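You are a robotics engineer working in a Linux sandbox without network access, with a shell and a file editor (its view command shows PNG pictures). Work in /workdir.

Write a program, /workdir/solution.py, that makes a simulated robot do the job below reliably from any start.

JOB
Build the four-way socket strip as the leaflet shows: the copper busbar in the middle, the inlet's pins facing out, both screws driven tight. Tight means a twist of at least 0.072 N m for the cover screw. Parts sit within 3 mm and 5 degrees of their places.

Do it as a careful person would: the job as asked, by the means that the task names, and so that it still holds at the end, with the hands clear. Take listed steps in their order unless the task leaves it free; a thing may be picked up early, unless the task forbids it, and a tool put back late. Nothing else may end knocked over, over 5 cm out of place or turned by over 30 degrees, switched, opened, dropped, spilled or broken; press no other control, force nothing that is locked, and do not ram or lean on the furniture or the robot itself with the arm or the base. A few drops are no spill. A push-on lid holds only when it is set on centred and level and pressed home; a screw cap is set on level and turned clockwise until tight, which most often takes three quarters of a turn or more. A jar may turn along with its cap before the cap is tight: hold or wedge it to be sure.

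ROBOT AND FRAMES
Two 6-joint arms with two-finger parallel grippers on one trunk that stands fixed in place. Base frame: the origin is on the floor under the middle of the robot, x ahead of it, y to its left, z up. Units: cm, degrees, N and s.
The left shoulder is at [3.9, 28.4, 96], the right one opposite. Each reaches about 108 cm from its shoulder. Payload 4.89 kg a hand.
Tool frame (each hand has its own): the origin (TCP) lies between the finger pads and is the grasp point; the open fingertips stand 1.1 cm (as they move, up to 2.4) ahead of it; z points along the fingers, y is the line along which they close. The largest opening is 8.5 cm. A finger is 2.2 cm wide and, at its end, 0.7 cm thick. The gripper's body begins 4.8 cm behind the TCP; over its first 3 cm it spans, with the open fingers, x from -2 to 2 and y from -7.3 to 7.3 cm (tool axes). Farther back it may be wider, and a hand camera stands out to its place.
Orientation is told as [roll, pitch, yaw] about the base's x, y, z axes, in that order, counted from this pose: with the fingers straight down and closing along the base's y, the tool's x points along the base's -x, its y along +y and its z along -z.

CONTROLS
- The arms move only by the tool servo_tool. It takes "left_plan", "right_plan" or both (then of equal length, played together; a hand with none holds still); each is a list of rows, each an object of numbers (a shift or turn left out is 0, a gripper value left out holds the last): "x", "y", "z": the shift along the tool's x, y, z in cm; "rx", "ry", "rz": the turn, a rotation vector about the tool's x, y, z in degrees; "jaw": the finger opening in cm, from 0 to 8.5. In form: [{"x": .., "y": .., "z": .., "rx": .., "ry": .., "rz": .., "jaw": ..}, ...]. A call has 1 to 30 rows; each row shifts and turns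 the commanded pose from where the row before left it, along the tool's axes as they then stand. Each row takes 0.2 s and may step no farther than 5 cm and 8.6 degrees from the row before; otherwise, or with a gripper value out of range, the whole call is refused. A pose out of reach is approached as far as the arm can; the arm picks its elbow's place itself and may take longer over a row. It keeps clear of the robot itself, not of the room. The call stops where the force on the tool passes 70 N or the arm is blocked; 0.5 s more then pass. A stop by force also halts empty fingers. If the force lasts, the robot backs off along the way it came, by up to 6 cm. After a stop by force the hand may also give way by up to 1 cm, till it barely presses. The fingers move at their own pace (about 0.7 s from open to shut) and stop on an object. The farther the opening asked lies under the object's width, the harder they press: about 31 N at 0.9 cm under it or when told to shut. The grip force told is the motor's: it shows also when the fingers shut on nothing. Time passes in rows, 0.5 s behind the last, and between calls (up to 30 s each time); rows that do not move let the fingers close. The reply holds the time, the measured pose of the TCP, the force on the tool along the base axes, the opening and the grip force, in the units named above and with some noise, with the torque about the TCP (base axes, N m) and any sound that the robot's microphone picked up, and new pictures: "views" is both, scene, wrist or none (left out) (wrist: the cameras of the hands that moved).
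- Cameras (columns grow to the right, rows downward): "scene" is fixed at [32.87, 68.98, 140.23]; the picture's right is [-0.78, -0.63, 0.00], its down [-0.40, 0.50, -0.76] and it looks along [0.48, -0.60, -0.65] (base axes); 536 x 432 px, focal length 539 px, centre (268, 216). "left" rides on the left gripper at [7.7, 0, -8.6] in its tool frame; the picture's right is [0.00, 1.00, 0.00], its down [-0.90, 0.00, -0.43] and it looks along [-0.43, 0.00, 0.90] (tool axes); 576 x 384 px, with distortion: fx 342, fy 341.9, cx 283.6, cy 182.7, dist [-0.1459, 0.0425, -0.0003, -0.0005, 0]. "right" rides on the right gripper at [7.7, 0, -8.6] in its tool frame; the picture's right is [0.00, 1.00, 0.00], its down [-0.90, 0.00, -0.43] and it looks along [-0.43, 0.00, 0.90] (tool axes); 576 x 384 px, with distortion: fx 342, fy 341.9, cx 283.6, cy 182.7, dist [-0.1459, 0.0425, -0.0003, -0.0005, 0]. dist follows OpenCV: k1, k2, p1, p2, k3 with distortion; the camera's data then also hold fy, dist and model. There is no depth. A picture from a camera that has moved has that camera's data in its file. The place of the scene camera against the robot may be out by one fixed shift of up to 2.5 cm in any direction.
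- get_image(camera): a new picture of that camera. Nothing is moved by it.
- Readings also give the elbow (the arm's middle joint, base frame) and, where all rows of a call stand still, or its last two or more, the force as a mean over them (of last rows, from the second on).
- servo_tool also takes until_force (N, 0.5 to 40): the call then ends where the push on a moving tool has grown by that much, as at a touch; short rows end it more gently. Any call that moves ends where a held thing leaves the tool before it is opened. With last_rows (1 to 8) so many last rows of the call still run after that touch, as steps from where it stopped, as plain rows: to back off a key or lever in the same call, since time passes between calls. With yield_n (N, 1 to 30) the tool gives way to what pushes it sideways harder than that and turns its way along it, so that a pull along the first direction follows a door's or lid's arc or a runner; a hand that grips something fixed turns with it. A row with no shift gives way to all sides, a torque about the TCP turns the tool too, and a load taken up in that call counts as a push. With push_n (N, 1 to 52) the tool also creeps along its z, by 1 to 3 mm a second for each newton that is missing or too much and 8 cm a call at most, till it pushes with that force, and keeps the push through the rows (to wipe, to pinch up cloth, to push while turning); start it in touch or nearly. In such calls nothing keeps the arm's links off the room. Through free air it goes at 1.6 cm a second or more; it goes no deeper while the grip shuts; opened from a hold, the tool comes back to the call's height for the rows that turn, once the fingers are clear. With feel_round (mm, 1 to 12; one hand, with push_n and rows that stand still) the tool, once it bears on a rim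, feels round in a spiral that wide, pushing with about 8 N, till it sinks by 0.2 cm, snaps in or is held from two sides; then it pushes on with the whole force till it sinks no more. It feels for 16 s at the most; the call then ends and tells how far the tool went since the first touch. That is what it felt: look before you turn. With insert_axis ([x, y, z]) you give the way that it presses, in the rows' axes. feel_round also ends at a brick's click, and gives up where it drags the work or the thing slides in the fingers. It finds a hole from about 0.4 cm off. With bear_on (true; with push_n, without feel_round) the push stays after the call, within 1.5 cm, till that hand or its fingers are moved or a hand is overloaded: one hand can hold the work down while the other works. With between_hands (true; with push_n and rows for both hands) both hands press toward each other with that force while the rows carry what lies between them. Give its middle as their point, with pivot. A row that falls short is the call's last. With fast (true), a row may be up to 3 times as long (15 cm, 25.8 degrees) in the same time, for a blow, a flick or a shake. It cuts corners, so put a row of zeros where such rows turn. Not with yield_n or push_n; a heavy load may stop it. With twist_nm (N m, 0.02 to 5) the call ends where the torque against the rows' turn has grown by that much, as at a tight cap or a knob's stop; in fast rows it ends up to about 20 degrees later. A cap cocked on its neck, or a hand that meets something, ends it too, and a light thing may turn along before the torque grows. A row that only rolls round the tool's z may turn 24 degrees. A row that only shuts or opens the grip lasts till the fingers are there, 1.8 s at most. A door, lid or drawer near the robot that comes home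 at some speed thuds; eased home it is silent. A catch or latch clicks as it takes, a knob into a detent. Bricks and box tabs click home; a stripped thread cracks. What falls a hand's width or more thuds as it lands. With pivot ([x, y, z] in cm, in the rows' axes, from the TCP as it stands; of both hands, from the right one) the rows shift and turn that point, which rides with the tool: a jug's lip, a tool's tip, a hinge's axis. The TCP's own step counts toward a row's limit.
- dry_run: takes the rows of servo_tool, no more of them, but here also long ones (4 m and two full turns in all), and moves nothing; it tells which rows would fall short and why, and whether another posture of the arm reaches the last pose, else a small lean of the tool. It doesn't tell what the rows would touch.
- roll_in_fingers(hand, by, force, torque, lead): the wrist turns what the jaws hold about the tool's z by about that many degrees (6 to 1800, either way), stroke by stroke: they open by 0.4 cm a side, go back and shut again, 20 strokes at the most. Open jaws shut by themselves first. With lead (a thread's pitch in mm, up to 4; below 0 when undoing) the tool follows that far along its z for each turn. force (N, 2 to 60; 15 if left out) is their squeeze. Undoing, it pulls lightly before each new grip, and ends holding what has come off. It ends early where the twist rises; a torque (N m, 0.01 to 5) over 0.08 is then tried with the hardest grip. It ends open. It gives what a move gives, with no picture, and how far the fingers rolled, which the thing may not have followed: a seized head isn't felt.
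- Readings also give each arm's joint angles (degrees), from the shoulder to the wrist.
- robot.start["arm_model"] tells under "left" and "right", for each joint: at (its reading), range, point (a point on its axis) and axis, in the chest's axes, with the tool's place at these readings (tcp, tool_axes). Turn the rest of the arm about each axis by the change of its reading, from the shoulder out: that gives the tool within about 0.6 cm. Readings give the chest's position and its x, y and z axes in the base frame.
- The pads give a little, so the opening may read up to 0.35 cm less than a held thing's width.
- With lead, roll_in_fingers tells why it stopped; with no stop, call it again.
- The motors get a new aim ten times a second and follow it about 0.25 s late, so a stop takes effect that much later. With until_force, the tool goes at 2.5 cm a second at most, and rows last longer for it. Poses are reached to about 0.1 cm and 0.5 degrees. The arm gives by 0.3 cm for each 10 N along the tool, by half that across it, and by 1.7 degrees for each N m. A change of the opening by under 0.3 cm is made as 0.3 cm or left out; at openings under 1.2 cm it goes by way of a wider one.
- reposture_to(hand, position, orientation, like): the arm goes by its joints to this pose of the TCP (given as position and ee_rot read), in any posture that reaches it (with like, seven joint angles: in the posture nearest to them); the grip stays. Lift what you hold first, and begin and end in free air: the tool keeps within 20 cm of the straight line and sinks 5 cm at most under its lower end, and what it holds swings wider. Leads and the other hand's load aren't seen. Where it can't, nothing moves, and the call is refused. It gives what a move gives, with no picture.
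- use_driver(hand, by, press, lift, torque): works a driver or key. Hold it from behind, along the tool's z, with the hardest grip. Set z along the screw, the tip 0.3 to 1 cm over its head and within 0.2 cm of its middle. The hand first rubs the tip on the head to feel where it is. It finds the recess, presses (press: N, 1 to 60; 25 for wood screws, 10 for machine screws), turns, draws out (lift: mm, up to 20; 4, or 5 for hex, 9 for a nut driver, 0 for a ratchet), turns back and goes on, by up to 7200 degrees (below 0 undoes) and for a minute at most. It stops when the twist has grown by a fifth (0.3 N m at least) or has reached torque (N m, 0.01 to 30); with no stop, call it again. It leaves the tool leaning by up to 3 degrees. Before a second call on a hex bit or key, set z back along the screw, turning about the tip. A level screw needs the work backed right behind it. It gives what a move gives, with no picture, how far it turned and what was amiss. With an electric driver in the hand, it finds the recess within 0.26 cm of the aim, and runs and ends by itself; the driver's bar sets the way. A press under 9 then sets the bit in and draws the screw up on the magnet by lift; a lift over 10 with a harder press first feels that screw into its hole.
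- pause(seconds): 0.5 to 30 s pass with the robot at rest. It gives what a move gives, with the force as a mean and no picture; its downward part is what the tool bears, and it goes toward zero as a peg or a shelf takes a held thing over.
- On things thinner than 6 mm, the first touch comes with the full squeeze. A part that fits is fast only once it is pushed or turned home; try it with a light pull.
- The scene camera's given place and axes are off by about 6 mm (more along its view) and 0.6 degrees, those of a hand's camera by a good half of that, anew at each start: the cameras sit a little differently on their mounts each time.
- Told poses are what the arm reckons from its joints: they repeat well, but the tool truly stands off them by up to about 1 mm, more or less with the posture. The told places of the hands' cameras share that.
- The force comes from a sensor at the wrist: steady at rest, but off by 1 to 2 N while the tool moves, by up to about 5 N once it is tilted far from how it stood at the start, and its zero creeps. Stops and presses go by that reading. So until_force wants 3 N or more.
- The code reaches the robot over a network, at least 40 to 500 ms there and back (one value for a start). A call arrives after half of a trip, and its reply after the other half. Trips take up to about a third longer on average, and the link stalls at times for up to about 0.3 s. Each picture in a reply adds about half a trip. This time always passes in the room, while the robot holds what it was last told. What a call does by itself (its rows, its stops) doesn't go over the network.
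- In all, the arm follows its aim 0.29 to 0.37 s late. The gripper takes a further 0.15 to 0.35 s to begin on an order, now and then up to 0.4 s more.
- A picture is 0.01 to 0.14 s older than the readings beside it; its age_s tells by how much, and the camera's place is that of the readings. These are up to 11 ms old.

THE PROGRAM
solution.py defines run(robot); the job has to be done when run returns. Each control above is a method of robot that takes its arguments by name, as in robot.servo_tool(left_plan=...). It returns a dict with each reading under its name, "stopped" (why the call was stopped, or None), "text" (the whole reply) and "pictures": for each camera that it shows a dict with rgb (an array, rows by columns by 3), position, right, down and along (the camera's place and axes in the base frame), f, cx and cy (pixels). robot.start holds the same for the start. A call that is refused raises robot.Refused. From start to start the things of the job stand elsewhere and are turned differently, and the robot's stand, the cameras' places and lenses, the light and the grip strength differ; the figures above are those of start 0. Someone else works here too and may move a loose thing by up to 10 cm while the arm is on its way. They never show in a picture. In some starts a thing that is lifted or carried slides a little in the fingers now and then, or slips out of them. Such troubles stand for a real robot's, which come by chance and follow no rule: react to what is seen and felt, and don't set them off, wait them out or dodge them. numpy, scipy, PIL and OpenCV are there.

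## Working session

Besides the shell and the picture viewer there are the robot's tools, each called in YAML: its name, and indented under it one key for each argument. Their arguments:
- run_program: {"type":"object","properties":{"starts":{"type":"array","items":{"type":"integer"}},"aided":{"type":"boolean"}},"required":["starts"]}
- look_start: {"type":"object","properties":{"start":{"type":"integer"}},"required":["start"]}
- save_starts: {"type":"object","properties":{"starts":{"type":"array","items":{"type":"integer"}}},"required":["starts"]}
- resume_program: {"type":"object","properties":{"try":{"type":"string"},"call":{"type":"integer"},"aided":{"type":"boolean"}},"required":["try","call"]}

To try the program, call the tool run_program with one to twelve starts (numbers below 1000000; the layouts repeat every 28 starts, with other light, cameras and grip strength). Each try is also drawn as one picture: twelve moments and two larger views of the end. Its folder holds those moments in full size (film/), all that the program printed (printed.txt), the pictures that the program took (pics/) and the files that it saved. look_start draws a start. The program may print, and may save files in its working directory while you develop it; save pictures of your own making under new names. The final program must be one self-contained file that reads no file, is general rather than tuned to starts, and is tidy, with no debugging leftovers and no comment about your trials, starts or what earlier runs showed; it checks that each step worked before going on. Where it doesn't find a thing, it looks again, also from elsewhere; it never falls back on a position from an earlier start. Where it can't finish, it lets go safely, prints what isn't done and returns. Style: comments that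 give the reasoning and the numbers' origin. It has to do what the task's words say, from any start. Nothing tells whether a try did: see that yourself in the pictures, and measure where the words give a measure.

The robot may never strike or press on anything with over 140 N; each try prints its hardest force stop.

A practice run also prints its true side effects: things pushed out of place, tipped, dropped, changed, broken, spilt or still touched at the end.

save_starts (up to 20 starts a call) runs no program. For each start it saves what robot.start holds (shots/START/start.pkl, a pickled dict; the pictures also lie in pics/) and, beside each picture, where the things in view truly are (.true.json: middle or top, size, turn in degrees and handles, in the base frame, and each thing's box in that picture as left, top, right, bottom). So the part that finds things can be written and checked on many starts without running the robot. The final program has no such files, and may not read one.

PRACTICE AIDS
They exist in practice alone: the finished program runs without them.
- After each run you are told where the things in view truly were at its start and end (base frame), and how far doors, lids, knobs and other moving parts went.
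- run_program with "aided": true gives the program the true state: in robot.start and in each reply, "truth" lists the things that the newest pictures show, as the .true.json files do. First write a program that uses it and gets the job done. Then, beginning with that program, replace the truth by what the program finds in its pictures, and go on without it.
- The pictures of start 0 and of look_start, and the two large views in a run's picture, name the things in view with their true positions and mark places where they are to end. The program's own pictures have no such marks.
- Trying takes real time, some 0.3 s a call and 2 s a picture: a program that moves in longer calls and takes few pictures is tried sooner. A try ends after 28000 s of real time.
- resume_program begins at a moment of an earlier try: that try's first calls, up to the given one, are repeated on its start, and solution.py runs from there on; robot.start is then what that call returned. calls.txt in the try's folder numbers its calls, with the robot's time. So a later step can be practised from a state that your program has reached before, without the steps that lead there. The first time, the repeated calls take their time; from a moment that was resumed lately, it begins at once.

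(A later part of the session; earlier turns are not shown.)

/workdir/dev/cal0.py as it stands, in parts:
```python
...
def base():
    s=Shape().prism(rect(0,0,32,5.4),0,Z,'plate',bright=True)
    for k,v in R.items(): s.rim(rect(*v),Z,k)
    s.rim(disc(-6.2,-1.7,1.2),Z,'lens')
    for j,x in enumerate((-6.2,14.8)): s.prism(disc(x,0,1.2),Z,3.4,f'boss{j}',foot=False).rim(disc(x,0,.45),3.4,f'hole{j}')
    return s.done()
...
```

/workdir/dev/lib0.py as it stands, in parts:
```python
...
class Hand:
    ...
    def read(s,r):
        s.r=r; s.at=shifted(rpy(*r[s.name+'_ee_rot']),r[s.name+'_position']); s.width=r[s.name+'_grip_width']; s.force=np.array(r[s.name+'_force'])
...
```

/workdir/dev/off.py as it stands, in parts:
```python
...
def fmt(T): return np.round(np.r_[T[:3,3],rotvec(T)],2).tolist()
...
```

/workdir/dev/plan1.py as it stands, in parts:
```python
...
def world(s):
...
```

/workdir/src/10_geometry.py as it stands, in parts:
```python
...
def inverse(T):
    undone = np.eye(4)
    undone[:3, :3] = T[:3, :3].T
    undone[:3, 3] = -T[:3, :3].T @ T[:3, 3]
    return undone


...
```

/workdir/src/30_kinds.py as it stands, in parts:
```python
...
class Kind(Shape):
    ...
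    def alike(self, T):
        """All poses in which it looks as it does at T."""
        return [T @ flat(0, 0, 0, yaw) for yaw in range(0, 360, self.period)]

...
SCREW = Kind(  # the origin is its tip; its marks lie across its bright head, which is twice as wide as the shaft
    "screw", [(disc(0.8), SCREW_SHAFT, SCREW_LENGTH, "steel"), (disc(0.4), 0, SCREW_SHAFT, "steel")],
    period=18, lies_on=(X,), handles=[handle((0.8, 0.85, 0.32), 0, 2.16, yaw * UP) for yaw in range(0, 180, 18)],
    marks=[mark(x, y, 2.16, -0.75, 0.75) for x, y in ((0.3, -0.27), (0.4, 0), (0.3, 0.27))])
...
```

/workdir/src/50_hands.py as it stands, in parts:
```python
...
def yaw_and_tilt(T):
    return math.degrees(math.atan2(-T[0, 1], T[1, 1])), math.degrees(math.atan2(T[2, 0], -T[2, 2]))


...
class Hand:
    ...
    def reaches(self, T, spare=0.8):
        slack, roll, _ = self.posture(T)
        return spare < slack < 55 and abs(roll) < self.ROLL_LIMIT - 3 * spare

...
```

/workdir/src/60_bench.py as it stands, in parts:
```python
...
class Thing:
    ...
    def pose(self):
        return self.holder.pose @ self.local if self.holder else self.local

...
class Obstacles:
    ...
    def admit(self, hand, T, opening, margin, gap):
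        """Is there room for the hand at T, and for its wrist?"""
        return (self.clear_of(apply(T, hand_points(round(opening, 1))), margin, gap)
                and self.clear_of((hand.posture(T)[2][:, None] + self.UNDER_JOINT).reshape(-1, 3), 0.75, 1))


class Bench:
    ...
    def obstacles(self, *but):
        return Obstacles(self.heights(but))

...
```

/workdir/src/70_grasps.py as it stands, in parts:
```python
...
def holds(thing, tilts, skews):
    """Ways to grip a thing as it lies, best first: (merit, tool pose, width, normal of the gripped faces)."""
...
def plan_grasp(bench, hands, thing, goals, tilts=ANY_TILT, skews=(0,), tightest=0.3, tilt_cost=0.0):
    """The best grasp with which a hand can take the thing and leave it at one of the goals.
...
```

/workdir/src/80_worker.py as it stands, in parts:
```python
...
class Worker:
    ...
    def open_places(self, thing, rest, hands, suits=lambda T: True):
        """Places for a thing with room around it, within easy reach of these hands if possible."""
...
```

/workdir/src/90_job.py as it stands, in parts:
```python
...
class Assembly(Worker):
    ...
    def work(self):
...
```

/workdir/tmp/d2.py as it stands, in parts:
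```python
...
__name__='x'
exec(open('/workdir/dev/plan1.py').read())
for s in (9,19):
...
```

```bash
cd /workdir; export OMP_NUM_THREADS=1 OPENBLAS_NUM_THREADS=1; cat > dev/x5.py <<'E'
__name__='x'
exec(open('/workdir/dev/plan1.py').read())
w=world(0)
try: w.work()
except Setback as e: print(e)
print(fmt(w.base.pose),[fmt(s.pose) for s in w.bench.all(SCREW)])
s=w.bench.all(SCREW)[0]; seat=w.base.pose@pose((-6.2,0,3.1))
for T in w.open_places(s,SCREW.rests[0],w.hands)[::20]:
    s.put(T); H=holds(s,(60,55),(0,))
    print(fmt(T),len(H),[(h.name[0],h.reaches(H[0][1]),w.bench.obstacles(s).admit(h,H[0][1],.85,.1,.12)) for h in w.hands] if H else '',plan_grasp(w.bench,w.hands,s,SCREW.alike(seat),(60,55),tightest=0) is not None)
for m,T,wd,n in H: print(round(m,2),fmt(inverse(s.pose)@T),np.round(yaw_and_tilt(T)))
E
python3 dev/x5.py
```

```text
no hand can take the screw where it lies
[69.0, -4.0, 74.0, -0.0, -0.0, -107.3] [[95.67, -11.5, 74.2, -119.58, 2.67, 131.97], [93.36, -1.33, 74.2, 41.02, 77.02, -45.27]]
[77.0, -1.58, 74.2, -22.05, 82.27, 24.33] 60 [('l', np.False_, np.False_), ('r', np.False_, np.False_)] False
[77.42, -2.0, 74.2, -43.84, 75.94, 48.39] 60 [('l', True, np.False_), ('r', np.False_, np.False_)] False
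[78.0, -2.15, 74.2, -65.11, 65.11, 71.86] 60 [('l', True, np.False_), ('r', np.False_, np.False_)] False
[78.58, -2.0, 74.2, -85.46, 49.34, 94.32] 60 [('l', True, np.False_), ('r', True, np.False_)] False
[79.0, -0.42, 74.2, 104.34, 27.96, -115.15] 60 [('l', True, np.False_), ('r', False, np.False_)] False
[78.58, -0.0, 74.2, 85.46, 49.34, -94.32] 60 [('l', True, np.False_), ('r', True, np.False_)] False
[78.0, 0.15, 74.2, 65.11, 65.11, -71.86] 60 [('l', np.False_, np.False_), ('r', True, np.False_)] False
[77.42, -0.0, 74.2, 43.84, 75.94, -48.39] 60 [('l', np.False_, np.True_), ('r', True, np.False_)] False
[79.0, -1.58, 74.2, -104.34, 27.96, 115.15] 60 [('l', False, np.False_), ('r', True, np.False_)] False
[77.0, -0.42, 74.2, 22.05, 82.27, -24.33] 60 [('l', np.False_, np.False_), ('r', np.False_, np.False_)] False
[76.85, -1.0, 74.2, 0.0, 84.36, 0.0] 60 [('l', np.False_, np.False_), ('r', np.False_, np.False_)] False
[79.15, -1.0, 74.2, -120.86, 0.0, 133.39] 60 [('l', True, np.False_), ('r', True, np.False_)] False
-2.16 [-1.99, 0.0, 3.57, 0.0, 150.64, -0.0] [180.  55.]
-2.16 [-2.22, 0.0, 1.17, 62.51, 0.0, 168.8] [-0. 55.]
-2.22 [-2.04, 0.0, 3.58, 0.0, 150.64, -0.0] [180.  55.]
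-2.22 [-2.28, 0.0, 1.16, 62.51, 0.0, 168.8] [-0. 55.]
-2.31 [-2.11, 0.0, 3.59, 0.0, 150.64, -0.0] [180.  55.]
-2.31 [-2.35, 0.0, 1.17, 62.51, 0.0, 168.8] [-0. 55.]
-2.37 [-1.98, 0.0, 3.64, 0.0, 150.64, -0.0] [180.  55.]
-2.37 [-2.23, 0.0, 1.1, 62.51, 0.0, 168.8] [-0. 55.]
-2.4 [-1.99, 0.0, 3.5, 0.0, 150.64, -0.0] [180.  55.]
-2.4 [-2.22, 0.0, 1.24, 62.51, 0.0, 168.8] [-0. 55.]
-2.43 [-2.03, 0.0, 3.65, 0.0, 150.64, -0.0] [180.  55.]
-2.43 [-2.28, 0.0, 1.1, 62.51, 0.0, 168.8] [-0. 55.]
-2.45 [-1.85, 0.0, 3.65, 0.0, 155.64, -0.0] [180.  60.]
-2.45 [-2.11, 0.0, 1.07, 55.09, 0.0, 171.36] [-0. 60.]
-2.48 [-1.9, 0.0, 3.67, 0.0, 155.64, -0.0] [180.  60.]
-2.48 [-2.16, 0.0, 1.05, 55.09, 0.0, 171.36] [-0. 60.]
-2.49 [-2.05, 0.0, 3.51, 0.0, 150.64, -0.0] [180.  55.]
-2.49 [-2.27, 0.0, 1.23, 62.51, 0.0, 168.8] [-0. 55.]
-2.54 [-1.97, 0.0, 3.72, 0.0, 155.64, -0.0] [180.  60.]
-2.54 [-2.24, 0.0, 1.02, 55.09, 0.0, 171.36] [-0. 60.]
-2.56 [-2.12, 0.0, 3.52, 0.0, 150.64, -0.0] [180.  55.]
-2.56 [-2.34, 0.0, 1.24, 62.51, 0.0, 168.8] [-0. 55.]
-2.56 [-2.1, 0.0, 3.66, 0.0, 150.64, -0.0] [180.  55.]
-2.56 [-2.35, 0.0, 1.1, 62.51, 0.0, 168.8] [-0. 55.]
-2.58 [-1.97, 0.0, 3.7, 0.0, 150.64, -0.0] [180.  55.]
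-2.58 [-2.24, 0.0, 1.03, 62.51, 0.0, 168.8] [-0. 55.]
-2.6 [-1.85, 0.0, 3.72, 0.0, 155.64, -0.0] [180.  60.]
-2.6 [-2.12, 0.0, 1.0, 55.09, 0.0, 171.36] [-0. 60.]
-2.64 [-2.03, 0.0, 3.72, 0.0, 150.64, -0.0] [180.  55.]
-2.64 [-2.29, 0.0, 1.03, 62.51, 0.0, 168.8] [-0. 55.]
-2.66 [-1.9, 0.0, 3.74, 0.0, 155.64, -0.0] [180.  60.]
-2.66 [-2.17, 0.0, 0.98, 55.09, 0.0, 171.36] [-0. 60.]
-2.69 [-1.86, 0.0, 3.58, 0.0, 155.64, -0.0] [180.  60.]
-2.69 [-2.1, 0.0, 1.13, 55.09, 0.0, 171.36] [-0. 60.]
-2.7 [-2.0, 0.0, 3.43, 0.0, 150.64, -0.0] [180.  55.]
-2.7 [-2.21, 0.0, 1.31, 62.51, 0.0, 168.8] [-0. 55.]
-2.72 [-1.96, 0.0, 3.79, 0.0, 155.64, -0.0] [180.  60.]
-2.72 [-2.24, 0.0, 0.95, 55.09, 0.0, 171.36] [-0. 60.]
-2.73 [-2.05, 0.0, 3.44, 0.0, 150.64, -0.0] [180.  55.]
-2.73 [-2.26, 0.0, 1.3, 62.51, 0.0, 168.8] [-0. 55.]
-2.75 [-1.91, 0.0, 3.61, 0.0, 155.64, -0.0] [180.  60.]
-2.75 [-2.16, 0.0, 1.12, 55.09, 0.0, 171.36] [-0. 60.]
-2.77 [-2.09, 0.0, 3.73, 0.0, 150.64, -0.0] [180.  55.]
-2.77 [-2.36, 0.0, 1.03, 62.51, 0.0, 168.8] [-0. 55.]
-2.78 [-1.84, 0.0, 3.78, 0.0, 155.64, -0.0] [180.  60.]
-2.78 [-2.12, 0.0, 0.93, 55.09, 0.0, 171.36] [-0. 60.]
-2.79 [-1.98, 0.0, 3.65, 0.0, 155.64, -0.0] [180.  60.]
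-2.79 [-2.23, 0.0, 1.09, 55.09, 0.0, 171.36] [-0. 60.]
-2.85 [-2.12, 0.0, 3.45, 0.0, 150.64, -0.0] [180.  55.]
-2.85 [-2.33, 0.0, 1.31, 62.51, 0.0, 168.8] [-0. 55.]
-2.87 [-1.89, 0.0, 3.81, 0.0, 155.64, -0.0] [180.  60.]
-2.87 [-2.18, 0.0, 0.91, 55.09, 0.0, 171.36] [-0. 60.]
-2.96 [-1.87, 0.0, 3.51, 0.0, 155.64, -0.0] [180.  60.]
-2.96 [-2.1, 0.0, 1.2, 55.09, 0.0, 171.36] [-0. 60.]
-3.0 [-1.96, 0.0, 3.86, 0.0, 155.64, -0.0] [180.  60.]
-3.0 [-2.25, 0.0, 0.88, 55.09, 0.0, 171.36] [-0. 60.]
-3.04 [-1.92, 0.0, 3.54, 0.0, 155.64, -0.0] [180.  60.]
-3.04 [-2.15, 0.0, 1.19, 55.09, 0.0, 171.36] [-0. 60.]
-3.13 [-1.98, 0.0, 3.58, 0.0, 155.64, -0.0] [180.  60.]
-3.13 [-2.22, 0.0, 1.15, 55.09, 0.0, 171.36] [-0. 60.]
```

```bash
cd /workdir && wc -l src/*.py dev/*.py
```

```text
    99 src/10_geometry.py
   143 src/20_shapes.py
   121 src/30_kinds.py
   334 src/40_views.py
   167 src/50_hands.py
   245 src/60_bench.py
   101 src/70_grasps.py
   305 src/80_worker.py
   286 src/90_job.py
    35 dev/cal0.py
    47 dev/cal1.py
    28 dev/col1.py
    19 dev/col2.py
    29 dev/col3.py
    24 dev/col4.py
    12 dev/crop.py
    84 dev/devtail.py
    45 dev/e1.py
     6 dev/e2.py
    29 dev/e3.py
    22 dev/e7.py
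     4 dev/ed.py
    21 dev/handrect.py
    12 dev/held.py
   129 dev/lib0.py
    20 dev/meas1.py
    20 dev/meas2.py
    49 dev/meas3.py
    19 dev/mosaic.py
    40 dev/off.py
    48 dev/p1.py
    35 dev/plan1.py
    20 dev/rect.py
    13 dev/see.py
    75 dev/shapes0.py
    14 dev/t1.py
    12 dev/t2.py
    18 dev/t3.py
     6 dev/t4.py
    15 dev/t5.py
   110 dev/vis0.py
    14 dev/x1.py
    40 dev/x2.py
     8 dev/x3.py
    33 dev/x4.py
    11 dev/x5.py
    20 dev/x6.py
    37 dev/x_common.py
  3024 total
```

```bash
cd /workdir && cat src/10_geometry.py src/20_shapes.py src/30_kinds.py
```

```text
import functools
import itertools
import math
from typing import NamedTuple

import cv2
import numpy as np
from scipy import ndimage
from scipy.spatial import ConvexHull, KDTree
from scipy.spatial.transform import Rotation

# ---------------------------------------------------------------------------------------------
# Poses: 4 x 4 matrices, lengths in cm, angles in degrees
# ---------------------------------------------------------------------------------------------

AXES = X, Y, UP = np.eye(3)
FINGERS_DOWN = np.diag([-1.0, 1.0, -1.0, 1.0])  # the tool's axes at roll = pitch = yaw = 0


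def pose(shift=(0, 0, 0), turn=(0, 0, 0)):
    """The pose with this origin and this rotation vector."""
    T = np.eye(4)
    T[:3, :3] = cv2.Rodrigues(np.radians(np.array(turn, float)))[0]
    T[:3, 3] = shift
    return T


def flat(x, y, z, yaw=0.0):
    return pose((x, y, z), (0, 0, yaw))


def framed(x, y, z, origin):
    """The pose with these axes, made exactly square."""
    T = pose(origin)
    left, _, right = np.linalg.svd(np.c_[x, y, z])
    T[:3, :3] = left @ right
    return T


def inverse(T):
    undone = np.eye(4)
    undone[:3, :3] = T[:3, :3].T
    undone[:3, 3] = -T[:3, :3].T @ T[:3, 3]
    return undone


def apply(T, points):
    return np.asarray(points, float) @ T[:3, :3].T + T[:3, 3]


def shifted(T, by):
    """T moved along the axes of the frame that it is given in."""
    return pose(by) @ T


def raised(T, by):
    return shifted(T, by * UP)


def turned(T, turn, about):
    """T turned by a rotation vector about a point, both in the frame that it is given in."""
    return pose(about, turn) @ pose(-np.asarray(about)) @ T


def on_the_way(start, goal, count):
    """That many poses on the straight way after `start`, up to `goal`."""
    turn, shift = rotvec(inverse(start) @ goal), goal[:3, 3] - start[:3, 3]
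    return [shifted(start @ pose(turn=turn * k / count), shift * k / count) for k in range(1, count + 1)]


def rotvec(T):
    return Rotation.from_matrix(T[:3, :3]).as_rotvec(degrees=True)


def yaw_of(T):
    return math.degrees(math.atan2(T[1, 0], T[0, 0]))


def wrap(angle, period=360.0):
    return (angle + period / 2) % period - period / 2


def length(v):
    return np.linalg.norm(v, axis=-1)


def unit(v):
    v = np.asarray(v, float)
    return v / np.maximum(length(v), 1e-9)[..., None]


def angle_between(a, b):
    return math.degrees(math.acos(np.clip(unit(a) @ unit(b), -1, 1)))


def turn_between(a, b):
    """The shortest rotation vector that takes direction a to direction b."""
    axis = np.cross(a, b)
    return angle_between(a, b) * (unit(axis) if length(axis) > 1e-6 else X)


# ---------------------------------------------------------------------------------------------
# Colours
# ---------------------------------------------------------------------------------------------

# A colour is told relative to the bench's green mat around it, which cancels the light and the
# camera's cast: (log red/green, log blue/green, log brightness). Each paint is a line through
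# this space, measured from faces in shadow to faces in glare, and a tolerance of its hue.
PAINTS = {
    "mat": (0.07, [(0, 0, -0.7), (0, 0, 0.1), (0.04, 0.02, 0.3)]),
    "black": (0.09, [(0, 0, -1.0), (-0.05, -0.02, -1.5), (0.07, 0.05, -1.9), (0.1, 0.05, -1.1), (0.35, 0.16, -0.9),
                     (0.35, 0.16, -0.1)]),
    "grey": (0.06, [(0.25, 0.15, -0.7), (0.31, 0.2, -0.2), (0.32, 0.18, 0.6)]),
    "white": (0.07, [(0.22, 0.12, -0.1), (0.33, 0.16, 0.6), (0.33, 0.14, 1.2)]),
    "steel": (0.07, [(0.2, 0.09, -0.5), (0.25, 0.12, 0.2), (0.33, 0.15, 0.8)]),
    "cream": (0.06, [(0.3, -0.05, -0.3), (0.35, -0.03, 0.2), (0.44, 0.01, 0.65), (0.41, 0.03, 1.0)]),
    "brass": (0.11, [(0.85, -1.15, -1.1), (0.75, -0.75, -0.7), (0.35, -0.65, -0.6), (0.55, -0.45, 0.2),
                     (0.4, -0.27, 0.8)]),
    "copper": (0.10, [(1.2, -0.6, -1.1), (0.68, -0.43, -0.9), (0.95, -0.3, -0.1), (0.72, -0.15, 0.3),
                      (0.6, -0.12, 0.7)]),
    "wood": (0.10, [(0.6, -0.5, -1.5), (0.95, -0.3, -0.7), (0.75, -0.14, -0.2), (0.62, -0.04, 0.05),
                    (0.6, -0.12, -0.5), (0.65, -0.2, -1.0)]),
    "red": (0.15, [(1.9, 0, -1.4), (1.4, -0.04, -0.8), (1.8, 0.05, -0.2), (1.3, 0.11, 0.25), (1.0, 0.1, 0.45)]),
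    "orange": (0.12, [(1.0, -1.4, -0.6), (0.91, -1.15, 0.15), (0.85, -0.7, 0.45), (0.75, -0.42, 0.65)]),
    "yellow": (0.15, [(0.62, -2.0, -0.9), (0.62, -1.7, -0.1), (0.55, -0.7, 0.55)]),
    "blue": (0.14, [(-0.45, 0.62, -1.1), (-0.45, 0.65, -0.5), (-0.2, 0.62, 0.15), (0, 0.52, 0.5)]),
    "green": (0.12, [(-0.95, -0.53, -1.1), (-0.85, -0.52, -0.55), (-0.5, -0.38, -0.05), (-0.3, -0.25, 0.2)]),
}
PAINT_NUMBER = {name: number for number, name in enumerate(PAINTS)}
COLOUR_LOW, COLOUR_STEP, COLOUR_CELLS = np.array([-1.3, -2.2, -2.0]), np.array([0.04, 0.04, 0.1]), (88, 80, 34)


def paint_table():
    """How well each cell of the colour space goes with each paint, from 0 to 1."""
    cells = COLOUR_LOW + COLOUR_STEP * np.indices(COLOUR_CELLS).reshape(3, -1).T
    table = []
    for hue_tolerance, line in PAINTS.values():
        scale = 1 / np.array([hue_tolerance, hue_tolerance, 0.15])
        nearest = np.inf
        for a, b in zip(line * scale, line[1:] * scale):
            along = np.clip((cells * scale - a) @ (b - a) / length(b - a) ** 2, 0, 1)
            nearest = np.minimum(nearest, length(cells * scale - a - along[:, None] * (b - a)))
        table.append(1 / (1 + (nearest / 1.6) ** 4))
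    return np.array(table, np.float32)


PAINT_TABLE = paint_table()


# ---------------------------------------------------------------------------------------------
# Shapes, built of upright prisms
# ---------------------------------------------------------------------------------------------


def oblong(sx, sy, x=0.0, y=0.0):
    return np.array([[-sx, -sy], [sx, -sy], [sx, sy], [-sx, sy]]) / 2 + (x, y)


def disc(diameter, x=0.0, y=0.0, corners=20):
    angle = (np.arange(corners) + 0.5) * 2 * np.pi / corners
    return diameter / 2 * np.c_[np.cos(angle), np.sin(angle)] + (x, y)


def sides(outline):
    """Start, end and outward normal of each side of an anticlockwise outline."""
    ends = np.roll(outline, -1, axis=0)
    along = unit(ends - outline)
    return list(zip(outline, ends, np.c_[along[:, 1], -along[:, 0], np.zeros(len(along))]))


class Solid:
    """A body of prisms, each (outline, height of foot, height of top, ...)."""

    def __init__(self, prisms):
        self.planes, self.corners = [], []
        for outline, foot, top, *_ in prisms:
            normals = np.array([normal for _, _, normal in sides(outline)])
            self.planes.append((np.vstack([normals, UP, -UP]),
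                                np.r_[(normals[:, :2] * outline).sum(1), top, -foot]))
            self.corners.append(np.array([[*corner, z] for z in (foot, top) for corner in outline]))
        self.hull = np.vstack(self.corners)
        self.middle = (self.hull.min(0) + self.hull.max(0)) / 2
        self.radius = length(self.hull - self.middle).max()

    def contains(self, points):
        return np.any([(points @ normals.T < offsets).all(1) for normals, offsets in self.planes], axis=0)

    def hides(self, points, eye):
        """Which lines of sight from `points` to `eye` pass through the body."""
        hidden = np.zeros(len(points), bool)
        sight = unit(eye - points)
        near = np.flatnonzero(length(np.cross(self.middle - points, sight)) < self.radius)
        for normals, offsets in self.planes if len(near) else ():
            gap = offsets - 0.02 - points[near] @ normals.T
            rate = (eye - points[near]) @ normals.T + 1e-12
            enter = np.where(rate < 0, gap / rate, 0).max(1)
            leave = np.where(rate > 0, gap / rate, 1).min(1)
            hidden[near] |= np.maximum(enter, 0) < np.minimum(leave, 1)
        return hidden


class Shape(Solid):
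    """A painted body with points along its edges. A hole is (outline, height of its rim)."""

    SPACING = 0.1
    ROUNDING = 0.07  # radius of the moulded edges

    def __init__(self, prisms, holes=()):
        super().__init__(prisms)
        self.prisms, self.holes, edges = prisms, holes, []
        for outline, foot, top, paint in prisms:
            walls = sides(outline)
            for k, (a, b, out) in enumerate(walls):
                edges += self._edge([*a, top], [*b, top], out, UP, paint)
                edges += self._edge([*a, foot], [*b, foot], out, -UP, paint)
                edges += self._edge([*a, foot], [*a, top], out, walls[k - 1][2], paint, smooth=len(walls) > 8)
        for outline, rim in holes:
            for a, b, out in sides(outline):
                edges += self._edge([*a, rim], [*b, rim], UP, UP, prisms[0][3], brighter=out)
        edges = np.array(edges)
        points, _, face1, face2, brighter = np.split(edges[:, :15], 5, axis=1)
        # Where two prisms join, an edge of one is no edge of the whole; nor is the rim of a filled hole.
        edges = edges[~self.contains(points + 0.02 * face1 - 0.01 * face2 - 0.1 * brighter)
                      & ~self.contains(points + 0.02 * face2 - 0.01 * face1)]
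        self.points, self.tangents, self.face1, self.face2, self.brighter = np.split(edges[:, :15], 5, axis=1)
        self.smooth, self.paint = edges[:, 15] > 0, edges[:, 16].astype(int)
        self.rank = np.arange(len(edges)) * 0.618034 % 1  # thins the points out evenly from afar

    def _edge(self, a, b, face1, face2, paint, smooth=False, brighter=(0, 0, 0)):
        a, b = np.array(a, float), np.array(b, float)
        count = max(1, round(length(b - a) / self.SPACING))
        rest = np.r_[unit(b - a), face1, face2, brighter, smooth, PAINT_NUMBER[paint]]
        return [np.r_[a + (k + 0.5) / count * (b - a), rest] for k in range(count)]

    def facing(self, eye, share):
        """That share of the edge points which face `eye`, and which of them lie on an outline."""
        sight = eye - self.points
        front1, front2 = (sight * self.face1).sum(1) > 0, (sight * self.face2).sum(1) > 0
        outline = front1 != front2
        index = np.flatnonzero(np.where(self.smooth, outline, front1 | front2) & (self.rank < share))
        index = index[~self.hides(self.points[index], eye)]
        return index, outline[index]


# ---------------------------------------------------------------------------------------------
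# The things of the job. Sizes were measured in close-up pictures; the origin is the middle of
# the foot, and x runs along the strip, away from the inlet.
# ---------------------------------------------------------------------------------------------


def handle(size, x, z, turn=(0, 0, 0)):
    """A box by which a thing may be gripped: its pose, in which y is the closing line, and size."""
    return pose((x, 0, z), turn), np.array(size, float)


def mark(x, y, z, left, right):
    """A spot that differs in colour from the places at these two y beside it."""
    return [(x, y, z), (x, left, z), (x, right, z)]


class Kind(Shape):
    """A sort of thing.

    period:  the turn about its z after which it is the same again
    lies_on: the sides on which it can lie, the usual one first
    handles: where it may be gripped, best first; by default its first prism, either way
    marks:   small features that tell which way round it is, where its outline hardly does
    """

    def __init__(self, name, prisms, holes=(), period=180, lies_on=(-UP,), handles=None, marks=()):
        super().__init__(prisms, holes)
        self.name, self.period, self.marks = name, period, np.array(marks)
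        self.paints = sorted({PAINT_NUMBER[paint] for _, _, top, paint in prisms if top >= prisms[0][2]})
        sx, sy, sz = np.ptp(self.corners[0], axis=0)
        self.handles = handles or [handle((sx, sy, sz), 0, sz / 2), handle((sy, sx, sz), 0, sz / 2, 90 * UP)]
        self.rests = [self._resting_on(side) for side in lies_on]

    def alike(self, T):
        """All poses in which it looks as it does at T."""
        return [T @ flat(0, 0, 0, yaw) for yaw in range(0, 360, self.period)]

    def _resting_on(self, side):
        """Its pose over the origin when it lies on the stable face nearest to that side."""
        faces = ConvexHull(self.hull).equations
        depth = faces[:, :3] @ self.middle + faces[:, 3]
        under = self.middle - depth[:, None] * faces[:, :3]
        stable = faces[(under @ faces[:, :3].T + faces[:, 3] < 0.02).all(1), :3]
        T = pose(turn=turn_between(stable[np.argmax(stable @ side)], -UP))
        return shifted(T, -np.r_[apply(T, self.middle)[:2], apply(T, self.hull)[:, 2].min()])


@functools.cache
def assembled(kind, parts):
    """That kind with parts standing in it, each (kind, x, y, z, yaw), as one shape."""
    prisms, holes = list(kind.prisms), list(kind.holes)
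    for part, x, y, z, yaw in parts:
        turn = flat(0, 0, 0, yaw)[:2, :2].T
        prisms += [(outline @ turn + (x, y), foot + z, top + z, paint) for outline, foot, top, paint in part.prisms]
        holes += [(outline @ turn + (x, y), rim + z) for outline, rim in part.holes]
    prisms.sort(key=lambda prism: -np.ptp(prism[0], axis=0).prod() * (prism[2] - prism[1]))
    return Kind(kind.name, prisms, holes, kind.period) if parts else kind


SOCKETS = (-1.8, 2.6, 7.0, 11.4)
SCREW_HOLES = (-6.2, 14.8)
RACK_GROOVES = (-3.6, 0, 3.6)
PLATE_TOP, POCKET_FLOOR, RECESS_FLOOR = 1.0, 0.4, 2.0
COVER_SEAT, STRIP_TOP = 0.7, 3.7
BLOCK_FLOOR, BLOCK_TOP = 0.8, 5.2
SCREW_SHAFT, SCREW_LENGTH = 2.0, 2.32
FOOT_OR_SIDE = (-UP, X, Y)
CONTACTS = (-6.6, -2.2, 2.2, 6.6)  # along a busbar

BASE = Kind(
    "base", [(oblong(32, 5.4), 0, PLATE_TOP, "grey")] + [(disc(1.2, x), PLATE_TOP, 3.4, "grey") for x in SCREW_HOLES],
    [(outline, PLATE_TOP) for outline in
     [oblong(1.66, 2.86, -15), oblong(1.46, 1.26, -12.2, 1.3), oblong(1.46, 1.66, -12.2, -1.3),
      oblong(2.26, 3.06, -9.2), disc(1.26, -6.2, -1.7)]
     + [oblong(14.26, 0.66, 4.8, y) for y in (-1.4, 0, 1.4)]
     + [oblong(3.06, 0.36, x, y) for x in SOCKETS for y in (-2.2, 2.2)]]
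    + [(disc(0.44, x), 3.4) for x in SCREW_HOLES],
    period=360, handles=[handle((3, 5.4, 1), x, 0.5) for x in (0, -3, 3, -6, 6)])
COPPER, BRASS = [Kind(  # its marks are the dark slots in the tops of its contacts
    f"{metal} busbar", [(oblong(14.2, 0.22), 0, 1.6, metal)] + [(oblong(1, 0.6, x), 0, 1.6, metal) for x in CONTACTS],
    lies_on=(-UP, Y), marks=[mark(x, 0, 1.6, -0.2, 0.2) for x in CONTACTS],
    handles=([handle((2.4, 0.22, 1.6), x, 0.8) for x in (0, -4.4, 4.4)]
             + [handle((1.6, 1.6, 0.6), x, 0.8, 90 * X) for x in (-6.3, 6.3)]))
    for metal in ("copper", "brass")]
INSERT = Kind(
    "insert", [(oblong(4, 4.7), 1.8, 2.3, "black")] + [(oblong(3, 0.3, 0, y), 0, 1.8, "black") for y in (-2.2, 2.2)],
    [(oblong(2.66, 3.06), 2.3)] + [(oblong(0.7, 0.22, 0, y), RECESS_FLOOR) for y in (-1.1, 0, 1.1)],
    lies_on=(*FOOT_OR_SIDE, UP), handles=[handle((3, 4.7, 2.3), 0, 1.15), handle((4.7, 4, 0.5), 0, 2.05, 90 * UP)])
SHUTTER = Kind("shutter", [(oblong(2.6, 3), 0, 0.95, "red")], lies_on=FOOT_OR_SIDE)
SURGE_BLOCK = Kind("surge block", [(oblong(1.4, 1.2), 0, 2.2, "blue")], lies_on=FOOT_OR_SIDE)
CUTOUT = Kind("cutout", [(oblong(1.4, 1.6), 0, 2.6, "cream"), (disc(0.7), 2.6, 3.7, "red")], lies_on=FOOT_OR_SIDE)
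LENS = Kind("pilot lens", [(disc(1.2), 0, 2.3, "green"), (disc(0.76), 2.3, 3.35, "green")], period=18, lies_on=(-UP, X),
            handles=[handle((1.2, 1.2, 2.3), 0, 1.15, yaw * UP) for yaw in range(0, 180, 18)])
ROCKER = Kind("rocker", [(oblong(2.2, 3), 0, 3.2, "black"), (oblong(1.65, 2.4), 3.2, 3.45, "black"),
                         (oblong(1.65, 2.4), 3.45, 3.75, "orange")], lies_on=(*FOOT_OR_SIDE, UP))
INLET = Kind(  # its pins are on the -x face; its marks are the three brass tabs on top, which lie toward +x
    "inlet", [(oblong(1.6, 2.8), 0, 2.4, "black")], period=360, lies_on=(*FOOT_OR_SIDE, -X, -Y, UP),
    marks=[mark(0.35, y, 2.4, y - 0.37, y + 0.37) for y in (-0.75, 0, 0.75)])
COVER = Kind(
    "cover", [(oblong(32.5, 5.9), 0, 3, "white")],
    [(outline, 3) for outline in [oblong(2.3, 3.08, -9.2), disc(0.86, -12.2, -1.3), disc(0.92, -6.2, -1.7)]
     + [disc(0.52, x) for x in SCREW_HOLES] + [oblong(0.77, 0.28, x, y) for x in SOCKETS for y in (-1.1, 0, 1.1)]],
    period=360, lies_on=(-UP, Y, -Y),
    handles=([handle((3, 5.9, 3), x, 1.5) for x in (0, -4, 4, -8, 8)]
             + [handle((3, 3, 5.9), x, 1.5, 90 * X) for x in (-4, 4)]))
SCREW = Kind(  # the origin is its tip; its marks lie across its bright head, which is twice as wide as the shaft
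    "screw", [(disc(0.8), SCREW_SHAFT, SCREW_LENGTH, "steel"), (disc(0.4), 0, SCREW_SHAFT, "steel")],
    period=18, lies_on=(X,), handles=[handle((0.8, 0.85, 0.32), 0, 2.16, yaw * UP) for yaw in range(0, 180, 18)],
    marks=[mark(x, y, 2.16, -0.75, 0.75) for x, y in ((0.3, -0.27), (0.4, 0), (0.3, 0.27))])
DRIVER = Kind(  # the origin is its tip
    "screwdriver", [(disc(2.56, corners=6), 8.7, 14.1, "yellow"), (disc(1.9), 6.9, 8.1, "black"),
                    (disc(0.5), 0.3, 6.9, "steel")],
    period=60, lies_on=(X,),
    handles=[handle((1.3, 2.22, 5.4), 0, 11.4, yaw * UP) for yaw in (30, 90, 150)]
    + [handle((0.6, 2.56, 5.4), 0, 11.4)])
DRIVER_BLOCK = Kind("screwdriver's block", [(oblong(6.8, 6.8), 0, BLOCK_TOP, "wood")], [(disc(0.56), BLOCK_TOP)],
                    period=90)
SCREW_BLOCK = Kind("screw block", [(oblong(9, 5), 0, 1.2, "wood")], [(disc(0.45, x), 1.2) for x in (-2.25, 2.25)])
RACK = Kind("busbar rack", [(oblong(16.5, 10), 0, 1, "wood")], [(oblong(14.3, 0.66, 0, y), 1) for y in RACK_GROOVES])
```

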